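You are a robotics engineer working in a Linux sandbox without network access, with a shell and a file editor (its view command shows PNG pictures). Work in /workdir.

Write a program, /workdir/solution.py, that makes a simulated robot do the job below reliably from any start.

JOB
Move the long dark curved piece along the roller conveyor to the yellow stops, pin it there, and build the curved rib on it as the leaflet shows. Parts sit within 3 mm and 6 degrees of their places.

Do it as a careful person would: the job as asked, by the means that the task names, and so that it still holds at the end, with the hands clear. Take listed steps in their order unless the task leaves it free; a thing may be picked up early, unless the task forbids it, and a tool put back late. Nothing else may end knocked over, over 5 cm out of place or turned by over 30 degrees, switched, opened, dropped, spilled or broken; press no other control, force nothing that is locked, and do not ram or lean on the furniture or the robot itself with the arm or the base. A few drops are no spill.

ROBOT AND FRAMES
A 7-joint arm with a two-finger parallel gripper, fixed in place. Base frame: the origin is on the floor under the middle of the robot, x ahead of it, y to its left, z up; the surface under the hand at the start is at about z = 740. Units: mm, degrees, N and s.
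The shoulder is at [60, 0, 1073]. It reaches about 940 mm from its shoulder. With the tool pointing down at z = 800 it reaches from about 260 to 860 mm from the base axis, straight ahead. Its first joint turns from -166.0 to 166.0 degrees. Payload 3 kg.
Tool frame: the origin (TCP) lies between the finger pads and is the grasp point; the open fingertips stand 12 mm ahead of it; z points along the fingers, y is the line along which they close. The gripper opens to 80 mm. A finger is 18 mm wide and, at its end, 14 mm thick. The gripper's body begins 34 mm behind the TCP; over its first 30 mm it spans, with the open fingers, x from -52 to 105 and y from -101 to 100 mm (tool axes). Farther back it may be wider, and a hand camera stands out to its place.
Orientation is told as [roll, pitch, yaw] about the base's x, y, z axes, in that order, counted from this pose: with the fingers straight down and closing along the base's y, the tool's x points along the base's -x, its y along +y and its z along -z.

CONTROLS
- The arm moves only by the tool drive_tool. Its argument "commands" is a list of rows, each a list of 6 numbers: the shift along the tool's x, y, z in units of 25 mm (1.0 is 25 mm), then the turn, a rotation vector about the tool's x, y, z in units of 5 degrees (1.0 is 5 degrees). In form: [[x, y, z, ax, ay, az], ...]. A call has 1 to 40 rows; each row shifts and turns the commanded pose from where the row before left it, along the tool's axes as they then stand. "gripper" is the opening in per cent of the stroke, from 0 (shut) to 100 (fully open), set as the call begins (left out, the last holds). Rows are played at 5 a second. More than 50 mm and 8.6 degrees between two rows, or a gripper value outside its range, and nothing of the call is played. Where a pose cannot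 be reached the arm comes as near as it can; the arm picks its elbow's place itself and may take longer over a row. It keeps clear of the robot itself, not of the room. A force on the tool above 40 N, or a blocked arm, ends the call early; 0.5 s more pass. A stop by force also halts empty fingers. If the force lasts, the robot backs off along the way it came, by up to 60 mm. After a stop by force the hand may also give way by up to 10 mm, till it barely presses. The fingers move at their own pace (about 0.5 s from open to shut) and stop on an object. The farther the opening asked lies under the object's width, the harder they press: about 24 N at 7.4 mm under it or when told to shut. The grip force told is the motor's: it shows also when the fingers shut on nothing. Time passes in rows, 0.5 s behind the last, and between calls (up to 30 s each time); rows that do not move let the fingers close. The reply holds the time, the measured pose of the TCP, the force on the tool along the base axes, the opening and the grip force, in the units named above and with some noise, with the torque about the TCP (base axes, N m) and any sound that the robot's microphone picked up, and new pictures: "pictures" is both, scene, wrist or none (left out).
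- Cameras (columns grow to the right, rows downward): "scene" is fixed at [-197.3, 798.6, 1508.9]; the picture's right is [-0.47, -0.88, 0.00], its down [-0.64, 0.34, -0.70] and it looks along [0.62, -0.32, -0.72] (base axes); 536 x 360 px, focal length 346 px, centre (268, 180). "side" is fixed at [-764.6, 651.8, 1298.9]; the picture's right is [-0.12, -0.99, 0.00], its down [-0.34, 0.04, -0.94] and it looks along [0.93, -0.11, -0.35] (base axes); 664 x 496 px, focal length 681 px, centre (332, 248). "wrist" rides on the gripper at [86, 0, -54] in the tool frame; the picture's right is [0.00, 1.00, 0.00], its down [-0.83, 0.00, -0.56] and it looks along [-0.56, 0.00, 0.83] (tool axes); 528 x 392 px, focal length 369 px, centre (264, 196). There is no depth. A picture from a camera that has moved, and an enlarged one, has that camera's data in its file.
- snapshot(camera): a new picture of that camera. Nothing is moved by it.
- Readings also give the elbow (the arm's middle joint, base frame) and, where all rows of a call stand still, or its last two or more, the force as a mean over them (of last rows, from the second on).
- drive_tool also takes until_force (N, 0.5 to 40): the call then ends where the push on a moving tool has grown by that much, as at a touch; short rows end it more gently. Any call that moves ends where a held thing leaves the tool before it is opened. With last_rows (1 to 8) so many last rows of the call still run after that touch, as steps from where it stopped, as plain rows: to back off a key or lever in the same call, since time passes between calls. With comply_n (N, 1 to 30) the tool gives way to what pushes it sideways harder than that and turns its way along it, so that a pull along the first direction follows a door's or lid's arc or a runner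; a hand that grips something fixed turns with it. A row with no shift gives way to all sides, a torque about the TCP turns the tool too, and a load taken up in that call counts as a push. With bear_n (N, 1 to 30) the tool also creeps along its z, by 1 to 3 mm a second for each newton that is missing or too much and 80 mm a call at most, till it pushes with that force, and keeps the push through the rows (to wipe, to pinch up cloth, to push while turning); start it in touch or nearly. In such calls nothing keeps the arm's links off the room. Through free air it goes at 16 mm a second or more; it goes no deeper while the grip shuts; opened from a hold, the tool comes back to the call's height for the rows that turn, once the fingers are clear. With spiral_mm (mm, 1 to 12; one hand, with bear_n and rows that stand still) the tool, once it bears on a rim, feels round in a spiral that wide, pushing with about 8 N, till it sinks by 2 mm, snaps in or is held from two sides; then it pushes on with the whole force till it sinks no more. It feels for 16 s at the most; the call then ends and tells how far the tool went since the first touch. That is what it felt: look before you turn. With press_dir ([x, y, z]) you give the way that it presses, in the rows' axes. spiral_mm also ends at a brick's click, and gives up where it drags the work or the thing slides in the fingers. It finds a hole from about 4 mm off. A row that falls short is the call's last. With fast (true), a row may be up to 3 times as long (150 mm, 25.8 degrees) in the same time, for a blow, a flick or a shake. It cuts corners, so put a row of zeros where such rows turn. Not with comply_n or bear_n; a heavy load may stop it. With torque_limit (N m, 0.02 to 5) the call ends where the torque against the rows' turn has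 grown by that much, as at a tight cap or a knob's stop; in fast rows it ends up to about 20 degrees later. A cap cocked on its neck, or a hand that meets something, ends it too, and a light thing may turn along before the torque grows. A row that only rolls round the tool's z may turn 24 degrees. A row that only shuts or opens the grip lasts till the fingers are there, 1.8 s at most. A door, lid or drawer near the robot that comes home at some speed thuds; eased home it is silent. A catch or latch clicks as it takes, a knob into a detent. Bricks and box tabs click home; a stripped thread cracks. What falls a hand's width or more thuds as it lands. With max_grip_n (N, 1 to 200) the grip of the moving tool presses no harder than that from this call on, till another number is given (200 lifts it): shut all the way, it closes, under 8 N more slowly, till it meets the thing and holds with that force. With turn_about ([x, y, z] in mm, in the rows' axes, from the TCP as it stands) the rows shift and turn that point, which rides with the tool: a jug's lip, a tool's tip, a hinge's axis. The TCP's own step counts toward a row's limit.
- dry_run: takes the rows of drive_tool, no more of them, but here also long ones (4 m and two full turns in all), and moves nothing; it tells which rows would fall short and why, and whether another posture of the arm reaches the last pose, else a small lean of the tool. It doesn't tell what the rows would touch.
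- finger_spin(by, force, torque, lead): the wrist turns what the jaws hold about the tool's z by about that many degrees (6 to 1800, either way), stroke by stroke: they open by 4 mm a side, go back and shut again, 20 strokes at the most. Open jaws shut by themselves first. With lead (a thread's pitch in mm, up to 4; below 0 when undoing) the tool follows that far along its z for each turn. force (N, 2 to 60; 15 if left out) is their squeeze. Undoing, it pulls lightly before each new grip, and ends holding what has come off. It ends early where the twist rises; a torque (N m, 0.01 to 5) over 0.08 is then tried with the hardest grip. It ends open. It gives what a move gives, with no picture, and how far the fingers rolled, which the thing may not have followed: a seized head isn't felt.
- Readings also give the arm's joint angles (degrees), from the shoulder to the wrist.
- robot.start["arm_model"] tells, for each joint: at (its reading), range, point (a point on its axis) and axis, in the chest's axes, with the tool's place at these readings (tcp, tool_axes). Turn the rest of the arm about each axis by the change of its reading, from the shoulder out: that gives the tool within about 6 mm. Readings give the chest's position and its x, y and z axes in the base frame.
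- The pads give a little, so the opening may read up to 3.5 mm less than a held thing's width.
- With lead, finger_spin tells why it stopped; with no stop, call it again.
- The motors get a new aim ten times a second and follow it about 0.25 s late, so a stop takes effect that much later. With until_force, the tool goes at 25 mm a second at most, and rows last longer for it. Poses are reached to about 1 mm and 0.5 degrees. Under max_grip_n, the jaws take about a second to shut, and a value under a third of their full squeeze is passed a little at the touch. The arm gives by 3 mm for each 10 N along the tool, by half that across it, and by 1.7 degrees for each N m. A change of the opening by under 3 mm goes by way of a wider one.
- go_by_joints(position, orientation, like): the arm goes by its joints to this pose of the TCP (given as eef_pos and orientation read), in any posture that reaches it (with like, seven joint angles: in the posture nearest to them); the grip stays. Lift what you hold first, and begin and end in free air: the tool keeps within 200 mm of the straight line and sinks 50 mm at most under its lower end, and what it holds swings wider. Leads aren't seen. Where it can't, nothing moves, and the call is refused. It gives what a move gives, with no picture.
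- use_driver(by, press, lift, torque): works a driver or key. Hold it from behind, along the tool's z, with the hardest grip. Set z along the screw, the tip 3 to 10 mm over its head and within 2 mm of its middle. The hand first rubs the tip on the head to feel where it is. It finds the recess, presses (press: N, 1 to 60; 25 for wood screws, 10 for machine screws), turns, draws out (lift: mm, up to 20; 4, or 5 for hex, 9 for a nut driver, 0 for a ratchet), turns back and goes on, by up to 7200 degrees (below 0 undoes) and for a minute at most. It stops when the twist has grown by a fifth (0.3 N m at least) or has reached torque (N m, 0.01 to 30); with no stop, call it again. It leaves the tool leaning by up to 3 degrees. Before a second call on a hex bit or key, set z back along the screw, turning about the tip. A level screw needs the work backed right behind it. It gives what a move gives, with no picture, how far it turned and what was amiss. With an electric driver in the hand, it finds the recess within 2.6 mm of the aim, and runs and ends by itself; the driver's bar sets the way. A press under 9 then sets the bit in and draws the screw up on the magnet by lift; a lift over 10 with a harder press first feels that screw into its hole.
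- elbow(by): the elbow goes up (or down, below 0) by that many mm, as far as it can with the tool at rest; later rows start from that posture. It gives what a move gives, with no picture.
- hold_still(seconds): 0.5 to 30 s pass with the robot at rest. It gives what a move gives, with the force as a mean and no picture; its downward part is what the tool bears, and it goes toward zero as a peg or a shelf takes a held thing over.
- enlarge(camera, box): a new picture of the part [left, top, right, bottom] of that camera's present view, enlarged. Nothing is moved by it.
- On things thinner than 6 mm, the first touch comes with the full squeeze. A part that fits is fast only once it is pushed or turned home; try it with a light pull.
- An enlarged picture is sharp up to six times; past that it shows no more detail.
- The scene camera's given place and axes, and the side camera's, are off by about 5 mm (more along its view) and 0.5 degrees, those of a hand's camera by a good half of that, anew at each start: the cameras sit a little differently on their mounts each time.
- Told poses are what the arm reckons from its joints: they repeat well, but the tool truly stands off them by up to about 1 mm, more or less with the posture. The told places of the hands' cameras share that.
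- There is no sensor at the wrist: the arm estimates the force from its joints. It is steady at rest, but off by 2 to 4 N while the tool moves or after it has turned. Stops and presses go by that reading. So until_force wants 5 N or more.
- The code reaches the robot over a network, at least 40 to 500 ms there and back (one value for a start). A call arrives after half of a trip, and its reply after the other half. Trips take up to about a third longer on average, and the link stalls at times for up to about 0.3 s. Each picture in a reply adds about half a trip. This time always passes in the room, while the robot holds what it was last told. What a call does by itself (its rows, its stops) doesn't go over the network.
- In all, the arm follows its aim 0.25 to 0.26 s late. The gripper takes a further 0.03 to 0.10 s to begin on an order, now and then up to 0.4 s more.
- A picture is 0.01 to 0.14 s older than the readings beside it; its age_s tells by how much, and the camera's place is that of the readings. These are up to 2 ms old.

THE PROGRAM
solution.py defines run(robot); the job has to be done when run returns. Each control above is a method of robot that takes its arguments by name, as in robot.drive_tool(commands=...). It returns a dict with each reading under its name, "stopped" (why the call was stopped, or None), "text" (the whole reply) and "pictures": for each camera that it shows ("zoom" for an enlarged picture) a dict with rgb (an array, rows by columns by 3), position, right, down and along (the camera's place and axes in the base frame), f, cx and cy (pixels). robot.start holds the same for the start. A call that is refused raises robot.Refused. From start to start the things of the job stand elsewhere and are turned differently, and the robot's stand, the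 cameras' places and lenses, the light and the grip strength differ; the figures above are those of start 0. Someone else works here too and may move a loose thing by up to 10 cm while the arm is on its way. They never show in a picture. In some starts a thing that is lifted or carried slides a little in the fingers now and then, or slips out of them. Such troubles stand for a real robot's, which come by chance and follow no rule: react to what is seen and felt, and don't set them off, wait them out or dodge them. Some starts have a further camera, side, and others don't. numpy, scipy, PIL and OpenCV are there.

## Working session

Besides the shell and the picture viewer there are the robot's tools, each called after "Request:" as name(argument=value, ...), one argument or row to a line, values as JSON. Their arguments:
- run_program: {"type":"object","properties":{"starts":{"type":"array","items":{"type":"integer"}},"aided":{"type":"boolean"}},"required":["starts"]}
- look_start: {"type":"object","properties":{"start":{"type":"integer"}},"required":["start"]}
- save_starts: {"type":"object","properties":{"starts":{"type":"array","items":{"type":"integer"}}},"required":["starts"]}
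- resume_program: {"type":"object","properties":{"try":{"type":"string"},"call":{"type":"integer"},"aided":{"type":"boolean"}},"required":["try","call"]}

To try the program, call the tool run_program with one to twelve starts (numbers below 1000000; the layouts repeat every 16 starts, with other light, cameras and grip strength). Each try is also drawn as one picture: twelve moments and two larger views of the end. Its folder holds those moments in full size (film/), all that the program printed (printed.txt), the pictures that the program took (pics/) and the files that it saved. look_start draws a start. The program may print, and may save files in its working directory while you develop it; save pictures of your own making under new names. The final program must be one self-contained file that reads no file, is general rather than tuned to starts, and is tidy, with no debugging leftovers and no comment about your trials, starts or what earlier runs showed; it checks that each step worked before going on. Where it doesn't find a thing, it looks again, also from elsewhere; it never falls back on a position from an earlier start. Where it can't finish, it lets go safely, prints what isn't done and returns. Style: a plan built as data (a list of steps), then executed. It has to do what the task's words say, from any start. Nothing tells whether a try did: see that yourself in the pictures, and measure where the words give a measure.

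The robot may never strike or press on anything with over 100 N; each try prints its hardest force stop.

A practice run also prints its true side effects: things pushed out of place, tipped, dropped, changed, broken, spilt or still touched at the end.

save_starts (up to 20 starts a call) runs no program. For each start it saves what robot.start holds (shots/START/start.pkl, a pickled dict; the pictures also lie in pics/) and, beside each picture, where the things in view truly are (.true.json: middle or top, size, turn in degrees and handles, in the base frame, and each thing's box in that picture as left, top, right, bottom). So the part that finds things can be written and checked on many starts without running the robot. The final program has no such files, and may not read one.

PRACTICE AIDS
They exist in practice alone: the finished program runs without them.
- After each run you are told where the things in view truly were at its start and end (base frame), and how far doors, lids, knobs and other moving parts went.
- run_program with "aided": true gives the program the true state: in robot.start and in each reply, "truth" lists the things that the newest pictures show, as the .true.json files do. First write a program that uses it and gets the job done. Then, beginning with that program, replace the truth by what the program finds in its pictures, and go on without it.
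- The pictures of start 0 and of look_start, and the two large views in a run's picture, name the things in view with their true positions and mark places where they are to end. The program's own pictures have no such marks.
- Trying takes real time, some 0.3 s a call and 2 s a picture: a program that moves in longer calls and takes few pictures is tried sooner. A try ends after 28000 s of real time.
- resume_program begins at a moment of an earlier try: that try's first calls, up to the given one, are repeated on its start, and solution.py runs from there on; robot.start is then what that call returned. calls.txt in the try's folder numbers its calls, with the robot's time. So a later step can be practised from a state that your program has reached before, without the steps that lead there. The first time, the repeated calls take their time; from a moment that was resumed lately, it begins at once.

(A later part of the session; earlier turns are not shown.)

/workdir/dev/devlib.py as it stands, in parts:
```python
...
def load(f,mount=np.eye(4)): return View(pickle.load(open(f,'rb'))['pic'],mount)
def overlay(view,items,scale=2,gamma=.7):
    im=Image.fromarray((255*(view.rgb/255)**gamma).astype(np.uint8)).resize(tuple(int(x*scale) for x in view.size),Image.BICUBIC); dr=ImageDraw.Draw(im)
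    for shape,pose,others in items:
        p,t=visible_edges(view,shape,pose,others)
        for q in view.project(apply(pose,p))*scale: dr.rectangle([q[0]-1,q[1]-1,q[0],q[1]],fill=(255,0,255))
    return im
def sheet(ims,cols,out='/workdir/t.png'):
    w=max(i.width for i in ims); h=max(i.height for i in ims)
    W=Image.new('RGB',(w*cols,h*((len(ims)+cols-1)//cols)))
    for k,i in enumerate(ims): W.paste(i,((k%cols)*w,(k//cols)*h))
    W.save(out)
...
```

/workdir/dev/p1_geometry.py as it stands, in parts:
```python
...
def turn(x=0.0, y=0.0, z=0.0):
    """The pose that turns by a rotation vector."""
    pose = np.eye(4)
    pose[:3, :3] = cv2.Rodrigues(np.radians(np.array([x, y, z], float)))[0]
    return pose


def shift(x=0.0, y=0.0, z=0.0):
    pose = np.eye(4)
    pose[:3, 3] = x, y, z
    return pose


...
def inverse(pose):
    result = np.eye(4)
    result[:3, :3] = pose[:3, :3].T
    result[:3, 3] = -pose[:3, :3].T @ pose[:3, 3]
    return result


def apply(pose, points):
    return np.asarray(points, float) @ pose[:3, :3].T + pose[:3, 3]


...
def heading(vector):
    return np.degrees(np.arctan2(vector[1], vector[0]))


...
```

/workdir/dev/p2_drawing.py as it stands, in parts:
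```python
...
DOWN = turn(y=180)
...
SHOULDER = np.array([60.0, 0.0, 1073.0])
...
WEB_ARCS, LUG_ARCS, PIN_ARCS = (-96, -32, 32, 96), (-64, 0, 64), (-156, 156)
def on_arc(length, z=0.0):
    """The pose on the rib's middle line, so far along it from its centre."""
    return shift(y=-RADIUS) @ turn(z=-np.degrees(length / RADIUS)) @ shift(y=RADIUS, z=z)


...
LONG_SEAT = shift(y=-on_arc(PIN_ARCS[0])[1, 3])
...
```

View /workdir/start0/pics/000_scene.png

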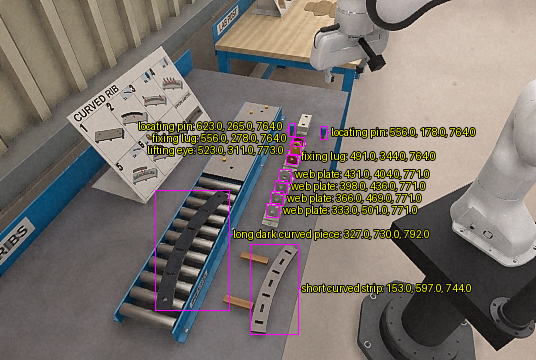

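View /workdir/start0/pics/000_wrist.png

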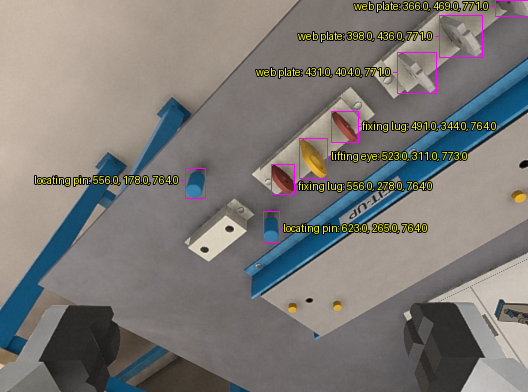

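```bash
cd /workdir/dev; cat m5.py; echo ------; cat m6.py; echo ------; cat m7.py; ls ../runs ../runs/006_start0 ../runs/005_start0; cat ../solution.py | head -80
```

```text
from devlib import *
np.set_printoptions(precision=1,suppress=True,linewidth=170)
x=np.load('cal0.npy'); M=twist(x[:6]); F=shift(523,311,788)@turn(z=-45)@twist(np.r_[x[6:9],0,0,x[9]])
def at(f,px,z): return apply(inverse(F),load(f,M).on_level(px,F[2,3]+z))
for z in (-48,-20,-16,-12):
    print(z,at('../runs/003_start0/v40.pkl',[[214,285],[95,285],[89,250],[218,250],[216,223],[192,260],[112,260]],z)[:,:2].tolist().__repr__()[:0],at('../runs/003_start0/v40.pkl',[[214,285],[95,285],[89,250],[218,250],[216,223],[192,260],[112,260]],z)[:,:2].ravel())
    print('   c6',at('../runs/005_start0/c6.pkl',[[458,104],[445,163]],z)[:,:2].ravel())
print(at('../runs/003_start0/v00.pkl',[[165,293],[187,293],[157,199],[183,199],[338,292],[359,292]],-36)[:,:2].ravel())
print('table edge',at('../runs/003_start0/v00.pkl',[[100,47],[400,48]],-48)[:,:2].ravel())
print('conv',at('../runs/005_start0/long0.pkl',[[477,64],[435,330]],-4)[:,:2].ravel(),at('../runs/005_start0/c4.pkl',[[37,72]],-4))
print('leaflet',at('../runs/003_start0/leaf0.pkl',[[528-398/3,392-592/3],[528-1497/3,392-637/3]],-48)[:,:2].ravel())
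import json
for i in range(16):
    s=pickle.load(open(f'../shots/{i}/start.pkl','rb')); d=json.load(open(f'../shots/{i}/pics/000_scene.true.json'))
    eye=[t for t in d['things'] if t['name']=='lifting eye'][0]['centre']
    print(i,[(t['centre'][0]-eye[0],t['centre'][1]-eye[1],t['centre'][2],t['yaw'],t['size']) for c in('scene','side','wrist') for t in json.load(open(f'../shots/{i}/pics/000_{c}.true.json'))['things'] if 'leaf' in t['name']][:1],end=' ')
print(set(t['name'] for i in range(16) for c in('scene','side','wrist') for t in json.load(open(f'../shots/{i}/pics/000_{c}.true.json'))['things']))
v=View(pickle.load(open('../shots/0/start.pkl','rb'))['pictures']['scene']); print('table',apply(inverse(F),v.on_level([[350,88],[283,359],[190,68]],740)))
------
from devlib import *
np.set_printoptions(precision=2,suppress=True,linewidth=170)
L=pickle.load(open('../runs/008_start0/L.pkl','rb'))
C=np.eye(4); Cs=[];Ms=[]
for tag,rows,p,o,j in L:
    for r in rows: C=C@twist(np.array(r,float))
    T=np.eye(4); T[:3,:3]=Rotation.from_euler('xyz',o,degrees=True).as_matrix()@np.diag([-1.,1,-1]); T[:3,3]=p
    Cs.append(C); Ms.append(T)
from scipy.optimize import least_squares
f=lambda x: np.array([untwist(inverse(Ms[0]@twist(x)@c)@m) for c,m in zip(Cs,Ms)])
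x=least_squares(lambda x:f(x).ravel(),np.zeros(6)).x; E=f(x)
tags=np.array([l[0] for l in L])
for t in dict.fromkeys(tags): print(t,'mean',E[tags==t].mean(0),'sd',E[tags==t].std(0))
print(E[:22].T); print(E[-10:].T)
print()
for l,c in list(zip(L,Cs))[:14:2]+list(zip(L,Cs))[22:34]+list(zip(L,Cs))[64:76]:
    T=Ms[0]@twist(x)@c; print(l[0],l[2],l[3],'cmd',T[:3,3],Rotation.from_matrix(T[:3,:3]@np.diag([-1.,1,-1])).as_euler('xyz',degrees=True))
------
import time; t=time.time()
from devlib import *
print(time.time()-t); print(CAMERA_IN_TOOL.round(4), len(hand_points(10)))
import json
for i in range(16):
    s=pickle.load(open(f'../shots/{i}/start.pkl','rb')); d=json.load(open(f'../shots/{i}/pics/000_scene.true.json'))
    eye=[t for t in d['things'] if t['name']=='lifting eye'][0]['centre']; F=shift(eye[0],eye[1],788)@turn(z=-45)@shift(-4.7,159.5)
    out=[]
    for c,p in s['pictures'].items():
        T,sc=station_in(View(p),740)
        out.append((c,round(float(sc),1),None if T is None else np.round(apart(T,F),1).tolist()))
    print(i,out)
x=np.load('cal0.npy'); M=twist(x[:6]); F=shift(523,311,788)@turn(z=-45)@twist(np.r_[x[6:9],0,0,x[9]])
for f,k in (('003_start0/v00',STRIP),('003_start0/v40',PIN),('005_start0/c10',PIN),('005_start0/c9',LONG)):
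    v=load(f'../runs/{f}.pkl',M)
    for r in k.rests:
        t=time.time()
        for sc,T in outline_matches(v,k,r,F[2,3]+(0 if k is LONG else TABLE)):
            P,su=fit_pose(k.shape,T,[v],[3,3,3,3,3,3]); print(f,round(sc,2),untwist(inverse(F)@P).round(1),round(su,2),round(colour_share(v,k,P,[]),2),round(time.time()-t,1))
../runs:
002_start1
003_start0
004_start0
005_start0
006_start0
007_start0
008_start0
009_start0

../runs/005_start0:
c0.pkl
c1.pkl
c10.pkl
c2.pkl
c3.pkl
c4.pkl
c5.pkl
c6.pkl
c7.pkl
c8.pkl
c9.pkl
calls.txt
film
film.png
fing0.pkl
fing100.pkl
fing20.pkl
fing50.pkl
hand0.pkl
hand1.pkl
leaf.pkl
long0.pkl
long1.pkl
long2.pkl
lug0.pkl
lug1.pkl
lug2.pkl
pics
pin0.pkl
printed.txt
solution.py
strip0.pkl
strip1.pkl
web0.pkl
web1.pkl
web2.pkl

../runs/006_start0:
calls.txt
film
film.png
fing0.pkl
fing100.pkl
fing20.pkl
fing50.pkl
hand0.pkl
hand1.pkl
leaf.pkl
lug0.pkl
lug1.pkl
lug2.pkl
pics
pin0.pkl
printed.txt
solution.py
web0.pkl
web1.pkl
web2.pkl
import numpy as np, pickle
from scipy.spatial.transform import Rotation as Rot
R0=np.diag([-1.,1,-1])
def rpy2R(o): return Rot.from_euler('xyz',o,degrees=True).as_matrix()@R0
def R2rpy(R): return Rot.from_matrix(R@R0).as_euler('xyz',degrees=True)
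def Rz(a): return Rot.from_euler('z',a,degrees=True).as_matrix()
def Ry(a): return Rot.from_euler('y',a,degrees=True).as_matrix()
def Rx(a): return Rot.from_euler('x',a,degrees=True).as_matrix()
class Arm:
    def __init__(s,robot):
        s.r=robot; s.last=robot.start
        s.p=np.array(robot.start['eef_pos'],float); s.R=rpy2R(robot.start['orientation'])
        s.n=0
    def rows(s,p,R,step=30,ang=6):
        (s0,y0),(s1,y1)=split(s.R,s.p),split(R,p)
        n=int(max(1,np.ceil(np.linalg.norm(p-s.p)/step),np.ceil((np.linalg.norm(s1-s0)+abs(y1-y0))/8)))
        out=[]; Ri=s.R
        for i in range(1,n+1):
            Rn=Rot.from_rotvec(s0+(s1-s0)*i/n,degrees=True).as_matrix()@Rz(y0+(y1-y0)*i/n)@R0
            out.append(list(Ri.T@(p-s.p)/n/25)+list(Rot.from_matrix(Ri.T@Rn).as_rotvec(degrees=True)/5)); Ri=Rn
        return out
    def go(s,p,R=None,step=30,ang=6,hold=1,**k):
        p=np.array(p,float); R=s.R if R is None else R
        rows=s.rows(p,R,step,ang)+[[0]*6]*hold
        while rows:
            a=s.r.drive_tool(commands=[[float(x) for x in r] for r in rows[:40]],**k); rows=rows[40:]
            if a['stopped']: break
        s.last=a
        if a['stopped']: print('STOP',a['stopped'])
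        s.p=np.array(a['eef_pos']); s.R=rpy2R(a['orientation'])
        if np.linalg.norm(s.p-p)>3: print(a['text'][:400])
        if 0: print('go',np.round(p,1),np.round(R2rpy(R),1),'->',a['eef_pos'],a['orientation'],a['force'],a['width'],a['joint angles'])
        return a
    def save(s,pic,name):
        pickle.dump({'pic':pic,'eef':s.last['eef_pos'],'ori':s.last['orientation']},open(name+'.pkl','wb'))
    def snap(s,name):
        a=s.r.snapshot(camera='wrist'); s.save(a['pictures']['wrist'],name); return a
    def zoom(s,name,box,cam='wrist'):
        a=s.r.enlarge(camera=cam,box=box); s.save(a['pictures']['zoom'],name); return a

MP=np.array([86,0,-54.]); AL=np.array([-.5623,0,.827])
def reach(p,R):
    d=p-207*R[:,2]-np.array([60,0,1073.]); a=d@R[:,2]
    return np.hypot(a,np.sqrt(d@d-a*a)-88)

def split(R,p):
    z=-R[:,2]; ax=np.cross([0,0,1.],z); n=np.linalg.norm(ax)
    sw=ax/n*np.degrees(np.arctan2(n,z[2])) if n>1e-9 else np.zeros(3)
    M=Rot.from_rotvec(sw,degrees=True).as_matrix().T@R@R0
    mid=np.degrees(np.arctan2(p[1],p[0]-60))+45
    return sw,(np.degrees(np.arctan2(M[1,0],M[0,0]))-mid+180)%360-180+mid
def run(robot):
    A=Arm(robot)
    O=np.array([523,311,788.]); S=Rz(-45)
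    W=lambda u,v,z: O+S@np.array([u-4.6,v+159.9,z])
    R=Rz(45)@R0
    A.go(W(0,0,100),R,hold=0)
    rng=np.random.default_rng(0); L=[]
    def do(rows,tag):
        a=robot.drive_tool(commands=[[float(x) for x in np.array(r)/[25,25,25,5,5,5]] for r in rows])
        L.append((tag,rows,a['eef_pos'],a['orientation'],a['joint angles']))
    for ax,n in ((0,22),(1,14),(2,14)):
        d=R.T@np.eye(3)[ax]*.2
        for k in range(n): do([np.r_[d,0,0,0]],f'b{ax}')
    d=R.T@np.eye(3)[0]*.2
    for k in range(12): do([np.r_[-d,0,0,0]],'back')
    for k in range(12): do([[0,0,0,0,.1,0]],'ry')
    pickle.dump(L,open('L.pkl','wb'))
```

```bash
cd /workdir; ls shots/0 shots/0/pics; cat shots/0/pics/*scene*.true.json | head -60; python3 -c "
import pickle
s=pickle.load(open('shots/0/start.pkl','rb'))
for k,v in s.items():
    if k!='pictures': print(k, str(v)[:900])
print({k:list(v.keys()) for k,v in s['pictures'].items()})
"
```

```text
shots/0:
pics
start.pkl

shots/0/pics:
000_scene.json
000_scene.png
000_scene.true.json
000_side.json
000_side.png
000_side.true.json
000_wrist.json
000_wrist.png
000_wrist.true.json
{"time_s": 0.0, "things": [{"name": "long dark curved piece", "centre": [327.0, 730.0, 792.0], "size": [354.0, 66.0, 8.0], "yaw": -45.0, "tilt": 0, "foot_top_z": [788.0, 796.0], "box": [155, 190, 229, 310]}, {"name": "short curved strip", "centre": [153.0, 597.0, 744.0], "size": [238.0, 48.0, 8.0], "yaw": -50.0, "tilt": 0, "foot_top_z": [740.0, 748.0], "box": [250, 244, 298, 334]}, {"name": "web plate", "centre": [333.0, 501.0, 771.0], "size": [34.0, 6.0, 55.0], "yaw": 45.0, "tilt": 0, "foot_top_z": [743.0, 798.0], "box": [266, 203, 279, 217]}, {"name": "web plate", "centre": [366.0, 469.0, 771.0], "size": [34.0, 6.0, 55.0], "yaw": 45.0, "tilt": 0, "foot_top_z": [743.0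, 798.0], "box": [271, 191, 283, 205]}, {"name": "web plate", "centre": [398.0, 436.0, 771.0], "size": [34.0, 6.0, 55.0], "yaw": 45.0, "tilt": 0, "foot_top_z": [743.0, 798.0], "box": [275, 180, 287, 194]}, {"name": "web plate", "centre": [431.0, 404.0, 771.0], "size": [34.0, 6.0, 55.0], "yaw": 45.0, "tilt": 0, "foot_top_z": [743.0, 798.0], "box": [279, 169, 291, 183]}, {"name": "fixing lug", "centre": [491.0, 344.0, 764.0], "size": [34.0, 6.0, 40.0], "yaw": 45.0, "tilt": 0, "foot_top_z": [743.0, 784.0], "box": [286, 154, 297, 164]}, {"name": "lifting eye", "centre": [523.0, 311.0, 773.0], "size": [34.0, 6.0, 58.0], "yaw": 45.0, "tilt": 0, "foot_top_z": [743.0, 802.0], "box": [290, 141, 301, 155]}, {"name": "fixing lug", "centre": [556.0, 278.0, 764.0], "size": [34.0, 6.0, 40.0], "yaw": 45.0, "tilt": 0, "foot_top_z": [743.0, 784.0], "box": [293, 137, 304, 146]}, {"name": "locating pin", "centre": [623.0, 265.0, 764.0], "size": [19.0, 19.0, 48.0], "yaw": -60.0, "tilt": 0, "foot_top_z": [740.0, 788.0], "box": [289, 123, 295, 136]}, {"name": "locating pin", "centre": [556.0, 178.0, 764.0], "size": [19.0, 19.0, 48.0], "yaw": -176.0, "tilt": 0, "foot_top_z": [740.0, 788.0], "box": [320, 126, 327, 139]}]}stopped None
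text t: 0.0
eef_pos: [412.8, 255.1, 1079.0]
orientation: [0.0, 0.0, -0.1]
force: [0.0, 0.0, 0.0]
torque: [0.0, 0.0, 0.0]
width: 79.9
finger_force: 0.2
joint angles: [33.8, -19.7, 1.9, 138.5, 0.7, 61.3, 35.3]
elbow: [34.0, -14.1, 1398.0]
chest position: [0.1, -0.0, 1072.9]
chest axes: [[1.0, -0.0002, 0.0], [0.0002, 1.0, 0.0], [0.0, 0.0, 1.0]]
t 0.0
eef_pos [412.8, 255.1, 1079.0]
orientation [0.0, 0.0, -0.1]
force [0.0, 0.0, 0.0]
torque [0.0, 0.0, 0.0]
width 79.9
finger_force 0.2
joint angles [33.8, -19.7, 1.9, 138.5, 0.7, 61.3, 35.3]
elbow [34.0, -14.1, 1398.0]
chest position [0.1, -0.0, 1072.9]
chest axes [[1.0, -0.0002, 0.0], [0.0002, 1.0, 0.0], [0.0, 0.0, 1.0]]
arm_model {'at': [33.8, -19.74, 1.94, 138.47, 0.74, 61.27, 35.3], 'range': [[-164.0, 164.0], [-99.0, 99.0], [-164.0, 164.0], [6.0, 174.0], [-164.0, 164.0], [-33.0, 179.0], [-209.0, 119.0]], 'point': [[60.0, 0.0, 0.0], [60.0, 0.0, 0.0], [-28.7, -59.4, 297.4], [34.3, -13.9, 325.3], [341.0, 204.3, 213.0], [341.0, 204.3, 213.0], [412.8, 255.1, 106.0]], 'axis': [[0.0, 0.0, 1.0], [-0.5563, 0.831, 0.0], [-0.2806, -0.1878, 0.9413], [-0.5824, 0.8128, -0.0114], [0.7159, 0.5062, -0.4809], [-0.5774, 0.8165, 0.0], [-0.0001, -0.0001, -1.0]], 'slides': [False, False, False, False, False, False, False], 'tcp': [412.8, 255.1, 6.0], 'tool_axes': [[-1.0, 0.0007, 0.0001], [0.0007, 1.0, -0.0001], [-0.0001, -0.0001, -1.0]]}
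{'scene': ['position', 'right', 'down', 'along', 'f', 'cx', 'cy', 'age_s', 'rgb'], 'wrist': ['position', 'right', 'down', 'along', 'f', 'cx', 'cy', 'age_s', 'rgb'], 'side': ['position', 'right', 'down', 'along', 'f', 'cx', 'cy', 'age_s', 'rgb']}
```

```bash
cd /workdir/dev; cat ../runs/005_start0/solution.py | sed -n '/^def run/,$p'; cat ../runs/006_start0/solution.py | sed -n '/^def run/,$p'; python3 - <<'E'
from devlib import *
ims=[]
for f in ['005_start0/leaf','005_start0/c0','005_start0/c4','005_start0/c8','005_start0/long1','005_start0/strip0','006_start0/web0','006_start0/lug0','006_start0/pin0']:
    v=load(f'../runs/{f}.pkl'); ims.append(overlay(v,[],1,.8))
sheet(ims,3)
E
```

```text
def run(robot):
    A=Arm(robot)
    eye=[t for t in robot.start['truth'] if t['name']=='lifting eye'][0]
    O=np.array(eye['centre'][:2]+[0.]); S=Rz(-45)
    W=lambda u,v,z: O+S@np.array([u,v,z])
    def look(P,d,yaw,pitch):
        for lean in range(0,40,2):
            R=Rot.from_rotvec(np.array([P[1],60-P[0],0])/np.hypot(P[1],P[0]-60)*lean,degrees=True).as_matrix()@Rz(yaw)@Ry(pitch)@R0
            p=P-R@AL*d-R@MP
            if reach(p,R)<700: break
        print('lean',lean,reach(p,R))
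        a=A.go(p,R,hold=2)
    k=0
    for P in [W(130,160,788)]:
        for yaw,pitch,d in [(-45,0,230),(-45,20,300),(45,0,200),(45,30,300),(45,30,180),(135,0,230),(135,10,300),(0,0,250),(90,0,250)]:
            look(P,d,yaw,pitch); A.snap(f'c{k}'); k+=1
    for u in (-140,-10): 
        look(W(u,150,788),330,45,30); A.snap(f'c{k}'); k+=1
    for i,u in enumerate((-560,-435,-310)):
        look(W(u,150,796),300,45,10); A.zoom(f'long{i}',[132,98,396,294])
    for i,u in enumerate((-520,-410)):
        look(W(u,-55,748),300,45,34); A.zoom(f'strip{i}',[132,98,396,294])
    look(W(-131,0,770),220,135,-10); A.zoom('web0',[176,131,352,261])
    look(W(-269,0,770),220,-45,-10); A.zoom('web1',[176,131,352,261])
    look(W(-154,0,770),220,45,34); A.zoom('web2',[176,131,352,261])
    look(W(-46,0,770),220,-45,-10); A.zoom('lug0',[176,131,352,261])
    look(W(0,0,770),220,-45,-10); A.zoom('lug1',[176,131,352,261])
    look(W(23,0,770),220,45,34); A.zoom('lug2',[176,131,352,261])
    look(W(117,-71,760),220,45,-15); A.zoom('pin0',[176,131,352,261])
    A.go(W(-100,100,1000),Rz(45)@R0)
    for g in (100,50,20,0):
        A.go(A.p,hold=4,gripper=g); A.snap(f'fing{g}')
    A.go(A.p,hold=4,gripper=40)
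    s=robot.start['pictures']['side']; d=A.p-s['position']; x=s['cx']+s['f']*(d@s['right'])/(d@s['along']); y=s['cy']+s['f']*(d@s['down'])/(d@s['along'])
    A.go(A.p,Rz(-5)@R0); A.zoom('hand0',[int(x-80),int(y-90),int(x+80),int(y+30)],'side')
    A.go(A.p,Rz(85)@R0); A.zoom('hand1',[int(x-80),int(y-90),int(x+80),int(y+30)],'side')
    look(W(-100,400,880),450,45,-20); A.zoom('leaf',[66,20,462,314])
def run(robot):
    A=Arm(robot)
    eye=[t for t in robot.start['truth'] if t['name']=='lifting eye'][0]
    O=np.array(eye['centre'][:2]+[0.]); S=Rz(-45)
    W=lambda u,v,z: O+S@np.array([u,v,z])
    def look(P,d,yaw,pitch):
        for lean in range(0,40,2):
            R=Rot.from_rotvec(np.array([P[1],60-P[0],0])/np.hypot(P[1],P[0]-60)*lean,degrees=True).as_matrix()@Rz(yaw)@Ry(pitch)@R0
            p=P-R@AL*d-R@MP
            if reach(p,R)<700: break
        a=A.go(p,R,hold=2)
    look(W(-131,0,770),220,135,-10); A.zoom('web0',[176,131,352,261])
    look(W(-269,0,770),220,-45,-10); A.zoom('web1',[176,131,352,261])
    look(W(-154,0,770),220,45,34); A.zoom('web2',[176,131,352,261])
    look(W(-46,0,770),220,-45,-10); A.zoom('lug0',[176,131,352,261])
    look(W(0,0,770),220,-45,-10); A.zoom('lug1',[176,131,352,261])
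    look(W(23,0,770),220,45,34); A.zoom('lug2',[176,131,352,261])
    look(W(117,-71,760),220,45,-15); A.zoom('pin0',[176,131,352,261])
    A.go(W(-100,100,1000),Rz(45)@R0)
    for g in (100,50,20,0):
        A.go(A.p,hold=4,gripper=g); A.snap(f'fing{g}')
    A.go(A.p,hold=4,gripper=40)
    s=robot.start['pictures']['side']; d=A.p-s['position']; x=s['cx']+s['f']*(d@s['right'])/(d@s['along']); y=s['cy']+s['f']*(d@s['down'])/(d@s['along'])
    A.go(A.p,Rz(-5)@R0); A.zoom('hand0',[int(x-80),int(y-90),int(x+80),int(y+30)],'side')
    A.go(A.p,Rz(85)@R0); A.zoom('hand1',[int(x-80),int(y-90),int(x+80),int(y+30)],'side')
    look(W(-100,400,880),450,45,-20); A.zoom('leaf',[66,20,462,314])
```

View /workdir/t.png

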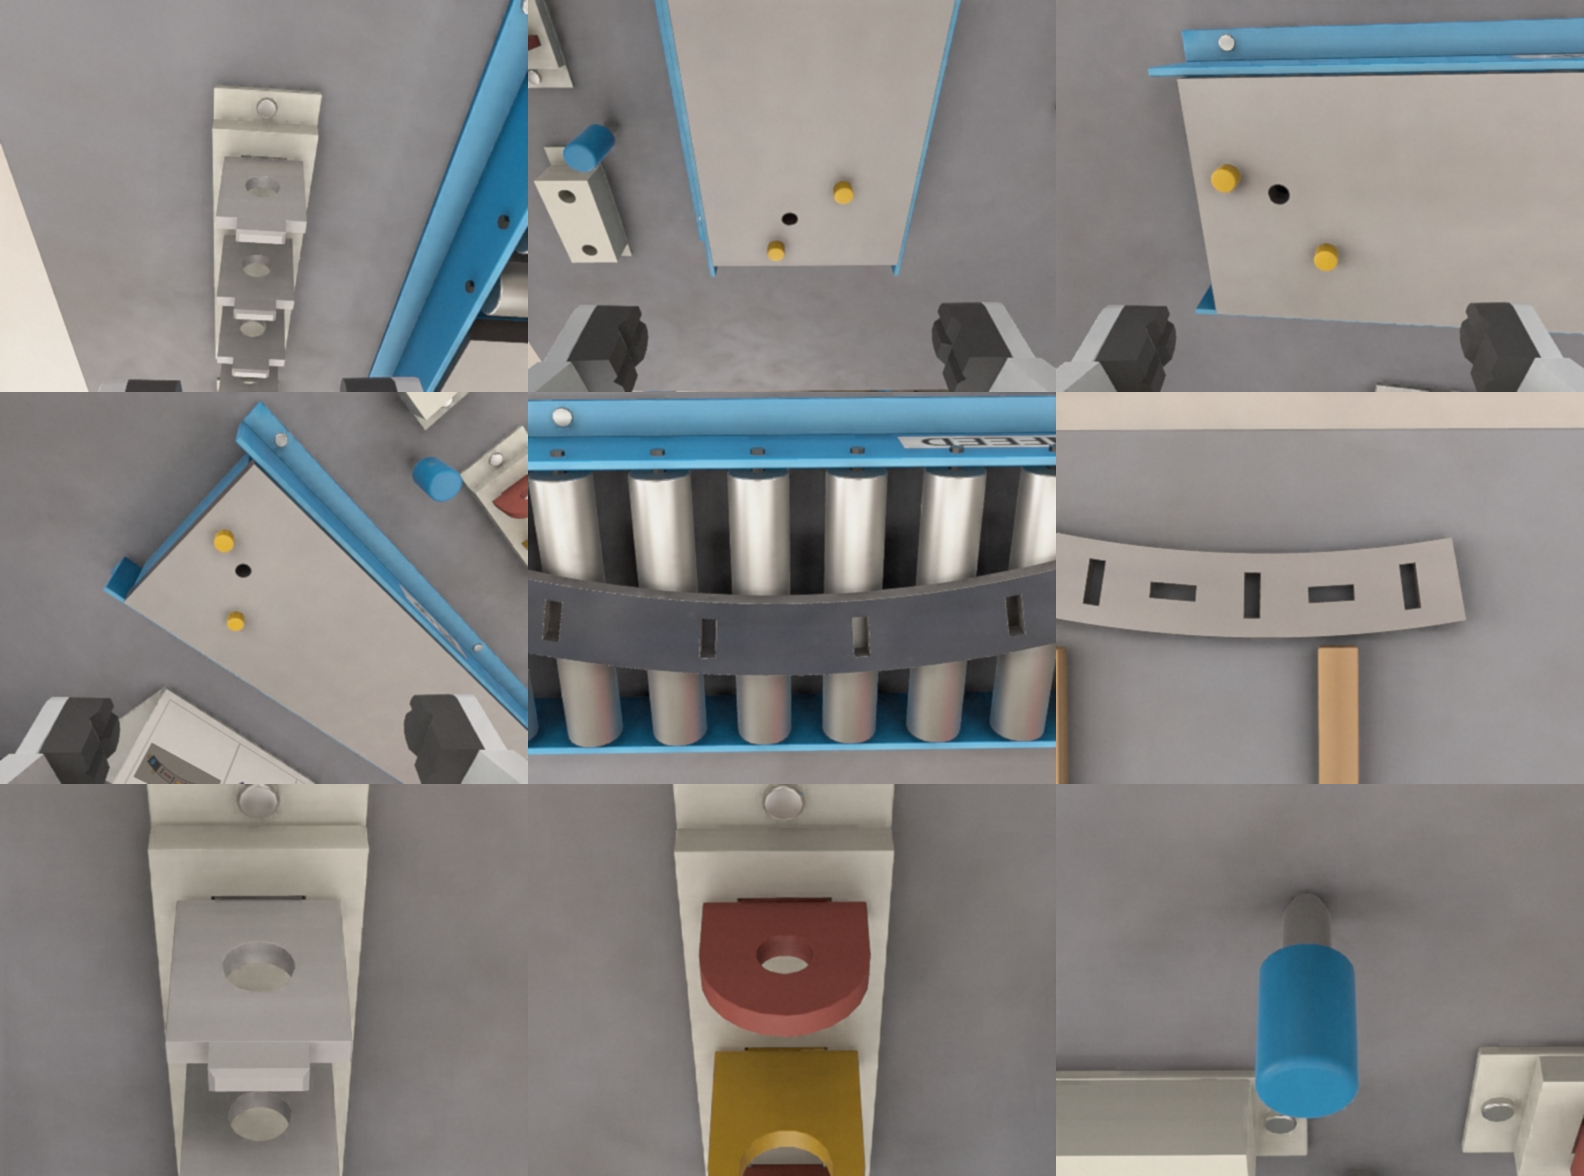

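```bash
cd /workdir/dev; cat > m8.py <<'E'
from devlib import *
import json
def st(p):
    d=p[:3,3]-207*p[:3,2]-SHOULDER; a=d@p[:3,2]; return np.hypot(a,np.sqrt(d@d-a*a)-88)
for i in range(16):
    s=pickle.load(open(f'../shots/{i}/start.pkl','rb')); d=json.load(open(f'../shots/{i}/pics/000_scene.true.json'))
    eye=[t for t in d['things'] if t['name']=='lifting eye'][0]['centre']; F=shift(eye[0],eye[1],788)@turn(z=-45)@shift(-4.7,159.5)
    L0=F@shift(-430,14.7); L=F@LONG_SEAT
    f=lambda P:int(st(P@DOWN))
    print(i,s['chest position'],s['eef_pos'],'shoulder in F',apply(inverse(F),SHOULDER).round()[:2],'long0',[f(L0@on_arc(a,14)) for a in(0,100,140,160)],'longE',[f(L@on_arc(a,14)) for a in(-100,-60,0,60,100)],'pins',[f(L@on_arc(a,25)) for a in PIN_ARCS],'strip',[f(L@on_arc(a,62)) for a in(-20,0,20)],'rack',[f(F@shift(x,-160,0)) for x in(-264,50)], 'az',[int(heading(apply(F,p)-SHOULDER)) for p in([-470,-170,0],[0,0,0],[250,-200,0])])
E
python3 m8.py; cat ../runs/009_start0/calls.txt | head; ls ../runs/009_start0 ../runs/009_start0/pics; cat ../runs/005_start0/pics/$(ls ../runs/005_start0/pics | grep json | head -5 | tail -1)
```

```text
0 [0.1, -0.0, 1072.9] [412.8, 255.1, 1079.0] shoulder in F [-103. -707.] long0 [707, 661, 640, 629] longE [637, 646, 655, 662, 665] pins [622, 665] strip [649, 652, 655] rack [488, 486] az [79, 36, 10]
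1 [0.0, -0.1, 1073.0] [371.3, 141.6, 1089.9] shoulder in F [-253. -657.] long0 [610, 581, 567, 559] longE [605, 622, 644, 663, 674] pins [579, 686] strip [634, 641, 648] rack [416, 500] az [69, 23, -2]
2 [0.1, -0.2, 1072.9] [365.4, 424.4, 1039.1] shoulder in F [-103. -657.] long0 [662, 614, 592, 581] longE [588, 596, 607, 614, 617] pins [573, 619] strip [600, 603, 606] rack [441, 439] az [82, 36, 7]
3 [-0.0, -0.0, 1073.0] [441.3, 23.9, 1002.5] shoulder in F [-103. -657.] long0 [662, 614, 592, 581] longE [588, 596, 607, 614, 617] pins [573, 619] strip [600, 603, 606] rack [441, 439] az [82, 36, 7]
4 [-0.1, -0.2, 1073.2] [113.2, 399.7, 1029.5] shoulder in F [-103. -657.] long0 [662, 614, 592, 581] longE [588, 596, 607, 614, 617] pins [573, 619] strip [600, 603, 606] rack [441, 439] az [82, 36, 7]
5 [-0.1, 0.1, 1072.9] [407.3, 263.6, 1039.4] shoulder in F [-203. -657.] long0 [624, 588, 572, 563] longE [596, 610, 628, 644, 652] pins [573, 661] strip [619, 625, 631] rack [420, 476] az [73, 27, 0]
6 [-0.1, 0.0, 1072.9] [378.3, 339.2, 1062.3] shoulder in F [-153. -657.] long0 [641, 599, 579, 569] longE [589, 601, 615, 627, 633] pins [571, 638] strip [607, 612, 616] rack [428, 455] az [78, 31, 3]
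7 [-0.1, 0.0, 1072.9] [348.2, 438.0, 1054.0] shoulder in F [ -53. -657.] long0 [685, 632, 608, 595] longE [590, 595, 601, 604, 605] pins [579, 603] strip [596, 598, 599] rack [458, 427] az [85, 40, 11]
8 [-0.0, 0.0, 1073.0] [186.7, 424.4, 1024.3] shoulder in F [ -53. -757.] long0 [773, 724, 702, 690] longE [689, 694, 700, 702, 702] pins [677, 698] strip [696, 697, 698] rack [550, 523] az [80, 41, 16]
9 [-0.0, 0.2, 1072.7] [385.3, 301.6, 1107.1] shoulder in F [-202. -757.] long0 [719, 686, 670, 662] longE [694, 707, 724, 737, 744] pins [672, 750] strip [716, 721, 726] rack [518, 565] az [69, 30, 5]
10 [-0.1, -0.2, 1073.0] [131.3, 408.5, 1082.1] shoulder in F [-103. -757.] long0 [752, 708, 688, 677] longE [687, 695, 705, 711, 713] pins [672, 713] strip [699, 702, 705] rack [535, 534] az [76, 37, 12]
11 [0.1, -0.0, 1072.9] [373.2, 310.4, 1041.6] shoulder in F [-103. -657.] long0 [662, 614, 592, 581] longE [588, 596, 607, 614, 617] pins [573, 619] strip [600, 603, 606] rack [441, 439] az [82, 36, 7]
12 [0.1, -0.0, 1072.9] [515.0, -54.6, 1052.2] shoulder in F [-153. -708.] long0 [688, 648, 629, 619] longE [640, 651, 665, 675, 680] pins [621, 684] strip [657, 662, 666] rack [477, 502] az [75, 32, 6]
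13 [-0.1, -0.1, 1072.8] [126.0, 489.9, 1035.6] shoulder in F [-203. -707.] long0 [671, 637, 620, 612] longE [645, 658, 676, 690, 698] pins [622, 705] strip [667, 673, 678] rack [468, 520] az [71, 28, 3]
14 [-0.0, -0.0, 1073.1] [232.6, 501.9, 1085.0] shoulder in F [-153. -657.] long0 [641, 599, 579, 569] longE [589, 601, 615, 627, 633] pins [571, 638] strip [607, 612, 616] rack [428, 455] az [78, 31, 3]
15 [-0.2, -0.0, 1072.8] [489.5, 177.9, 1014.6] shoulder in F [-103. -657.] long0 [662, 614, 592, 581] longE [588, 596, 607, 614, 617] pins [573, 619] strip [600, 603, 606] rack [441, 439] az [82, 36, 7]
1 3.0 s drive_tool
2 3.8 s drive_tool
3 4.5 s drive_tool
4 5.3 s drive_tool
5 6.1 s drive_tool
6 6.8 s drive_tool
7 7.6 s drive_tool
8 8.4 s drive_tool
9 9.1 s drive_tool
10 9.9 s drive_tool
../runs/009_start0:
L.pkl
calls.txt
film
film.png
pics
printed.txt
solution.py

../runs/009_start0/pics:
000_scene.json
000_scene.png
000_side.json
000_side.png
000_wrist.json
000_wrist.png
{"position": [676.6, 384.7, 1079.4], "right": [0.7064, 0.7078, 0.0029], "down": [0.6858, -0.6855, 0.2446], "along": [0.1751, -0.1708, -0.9697], "f": 368.9, "cx": 264.0, "cy": 196.0, "age_s": 0.12}
```

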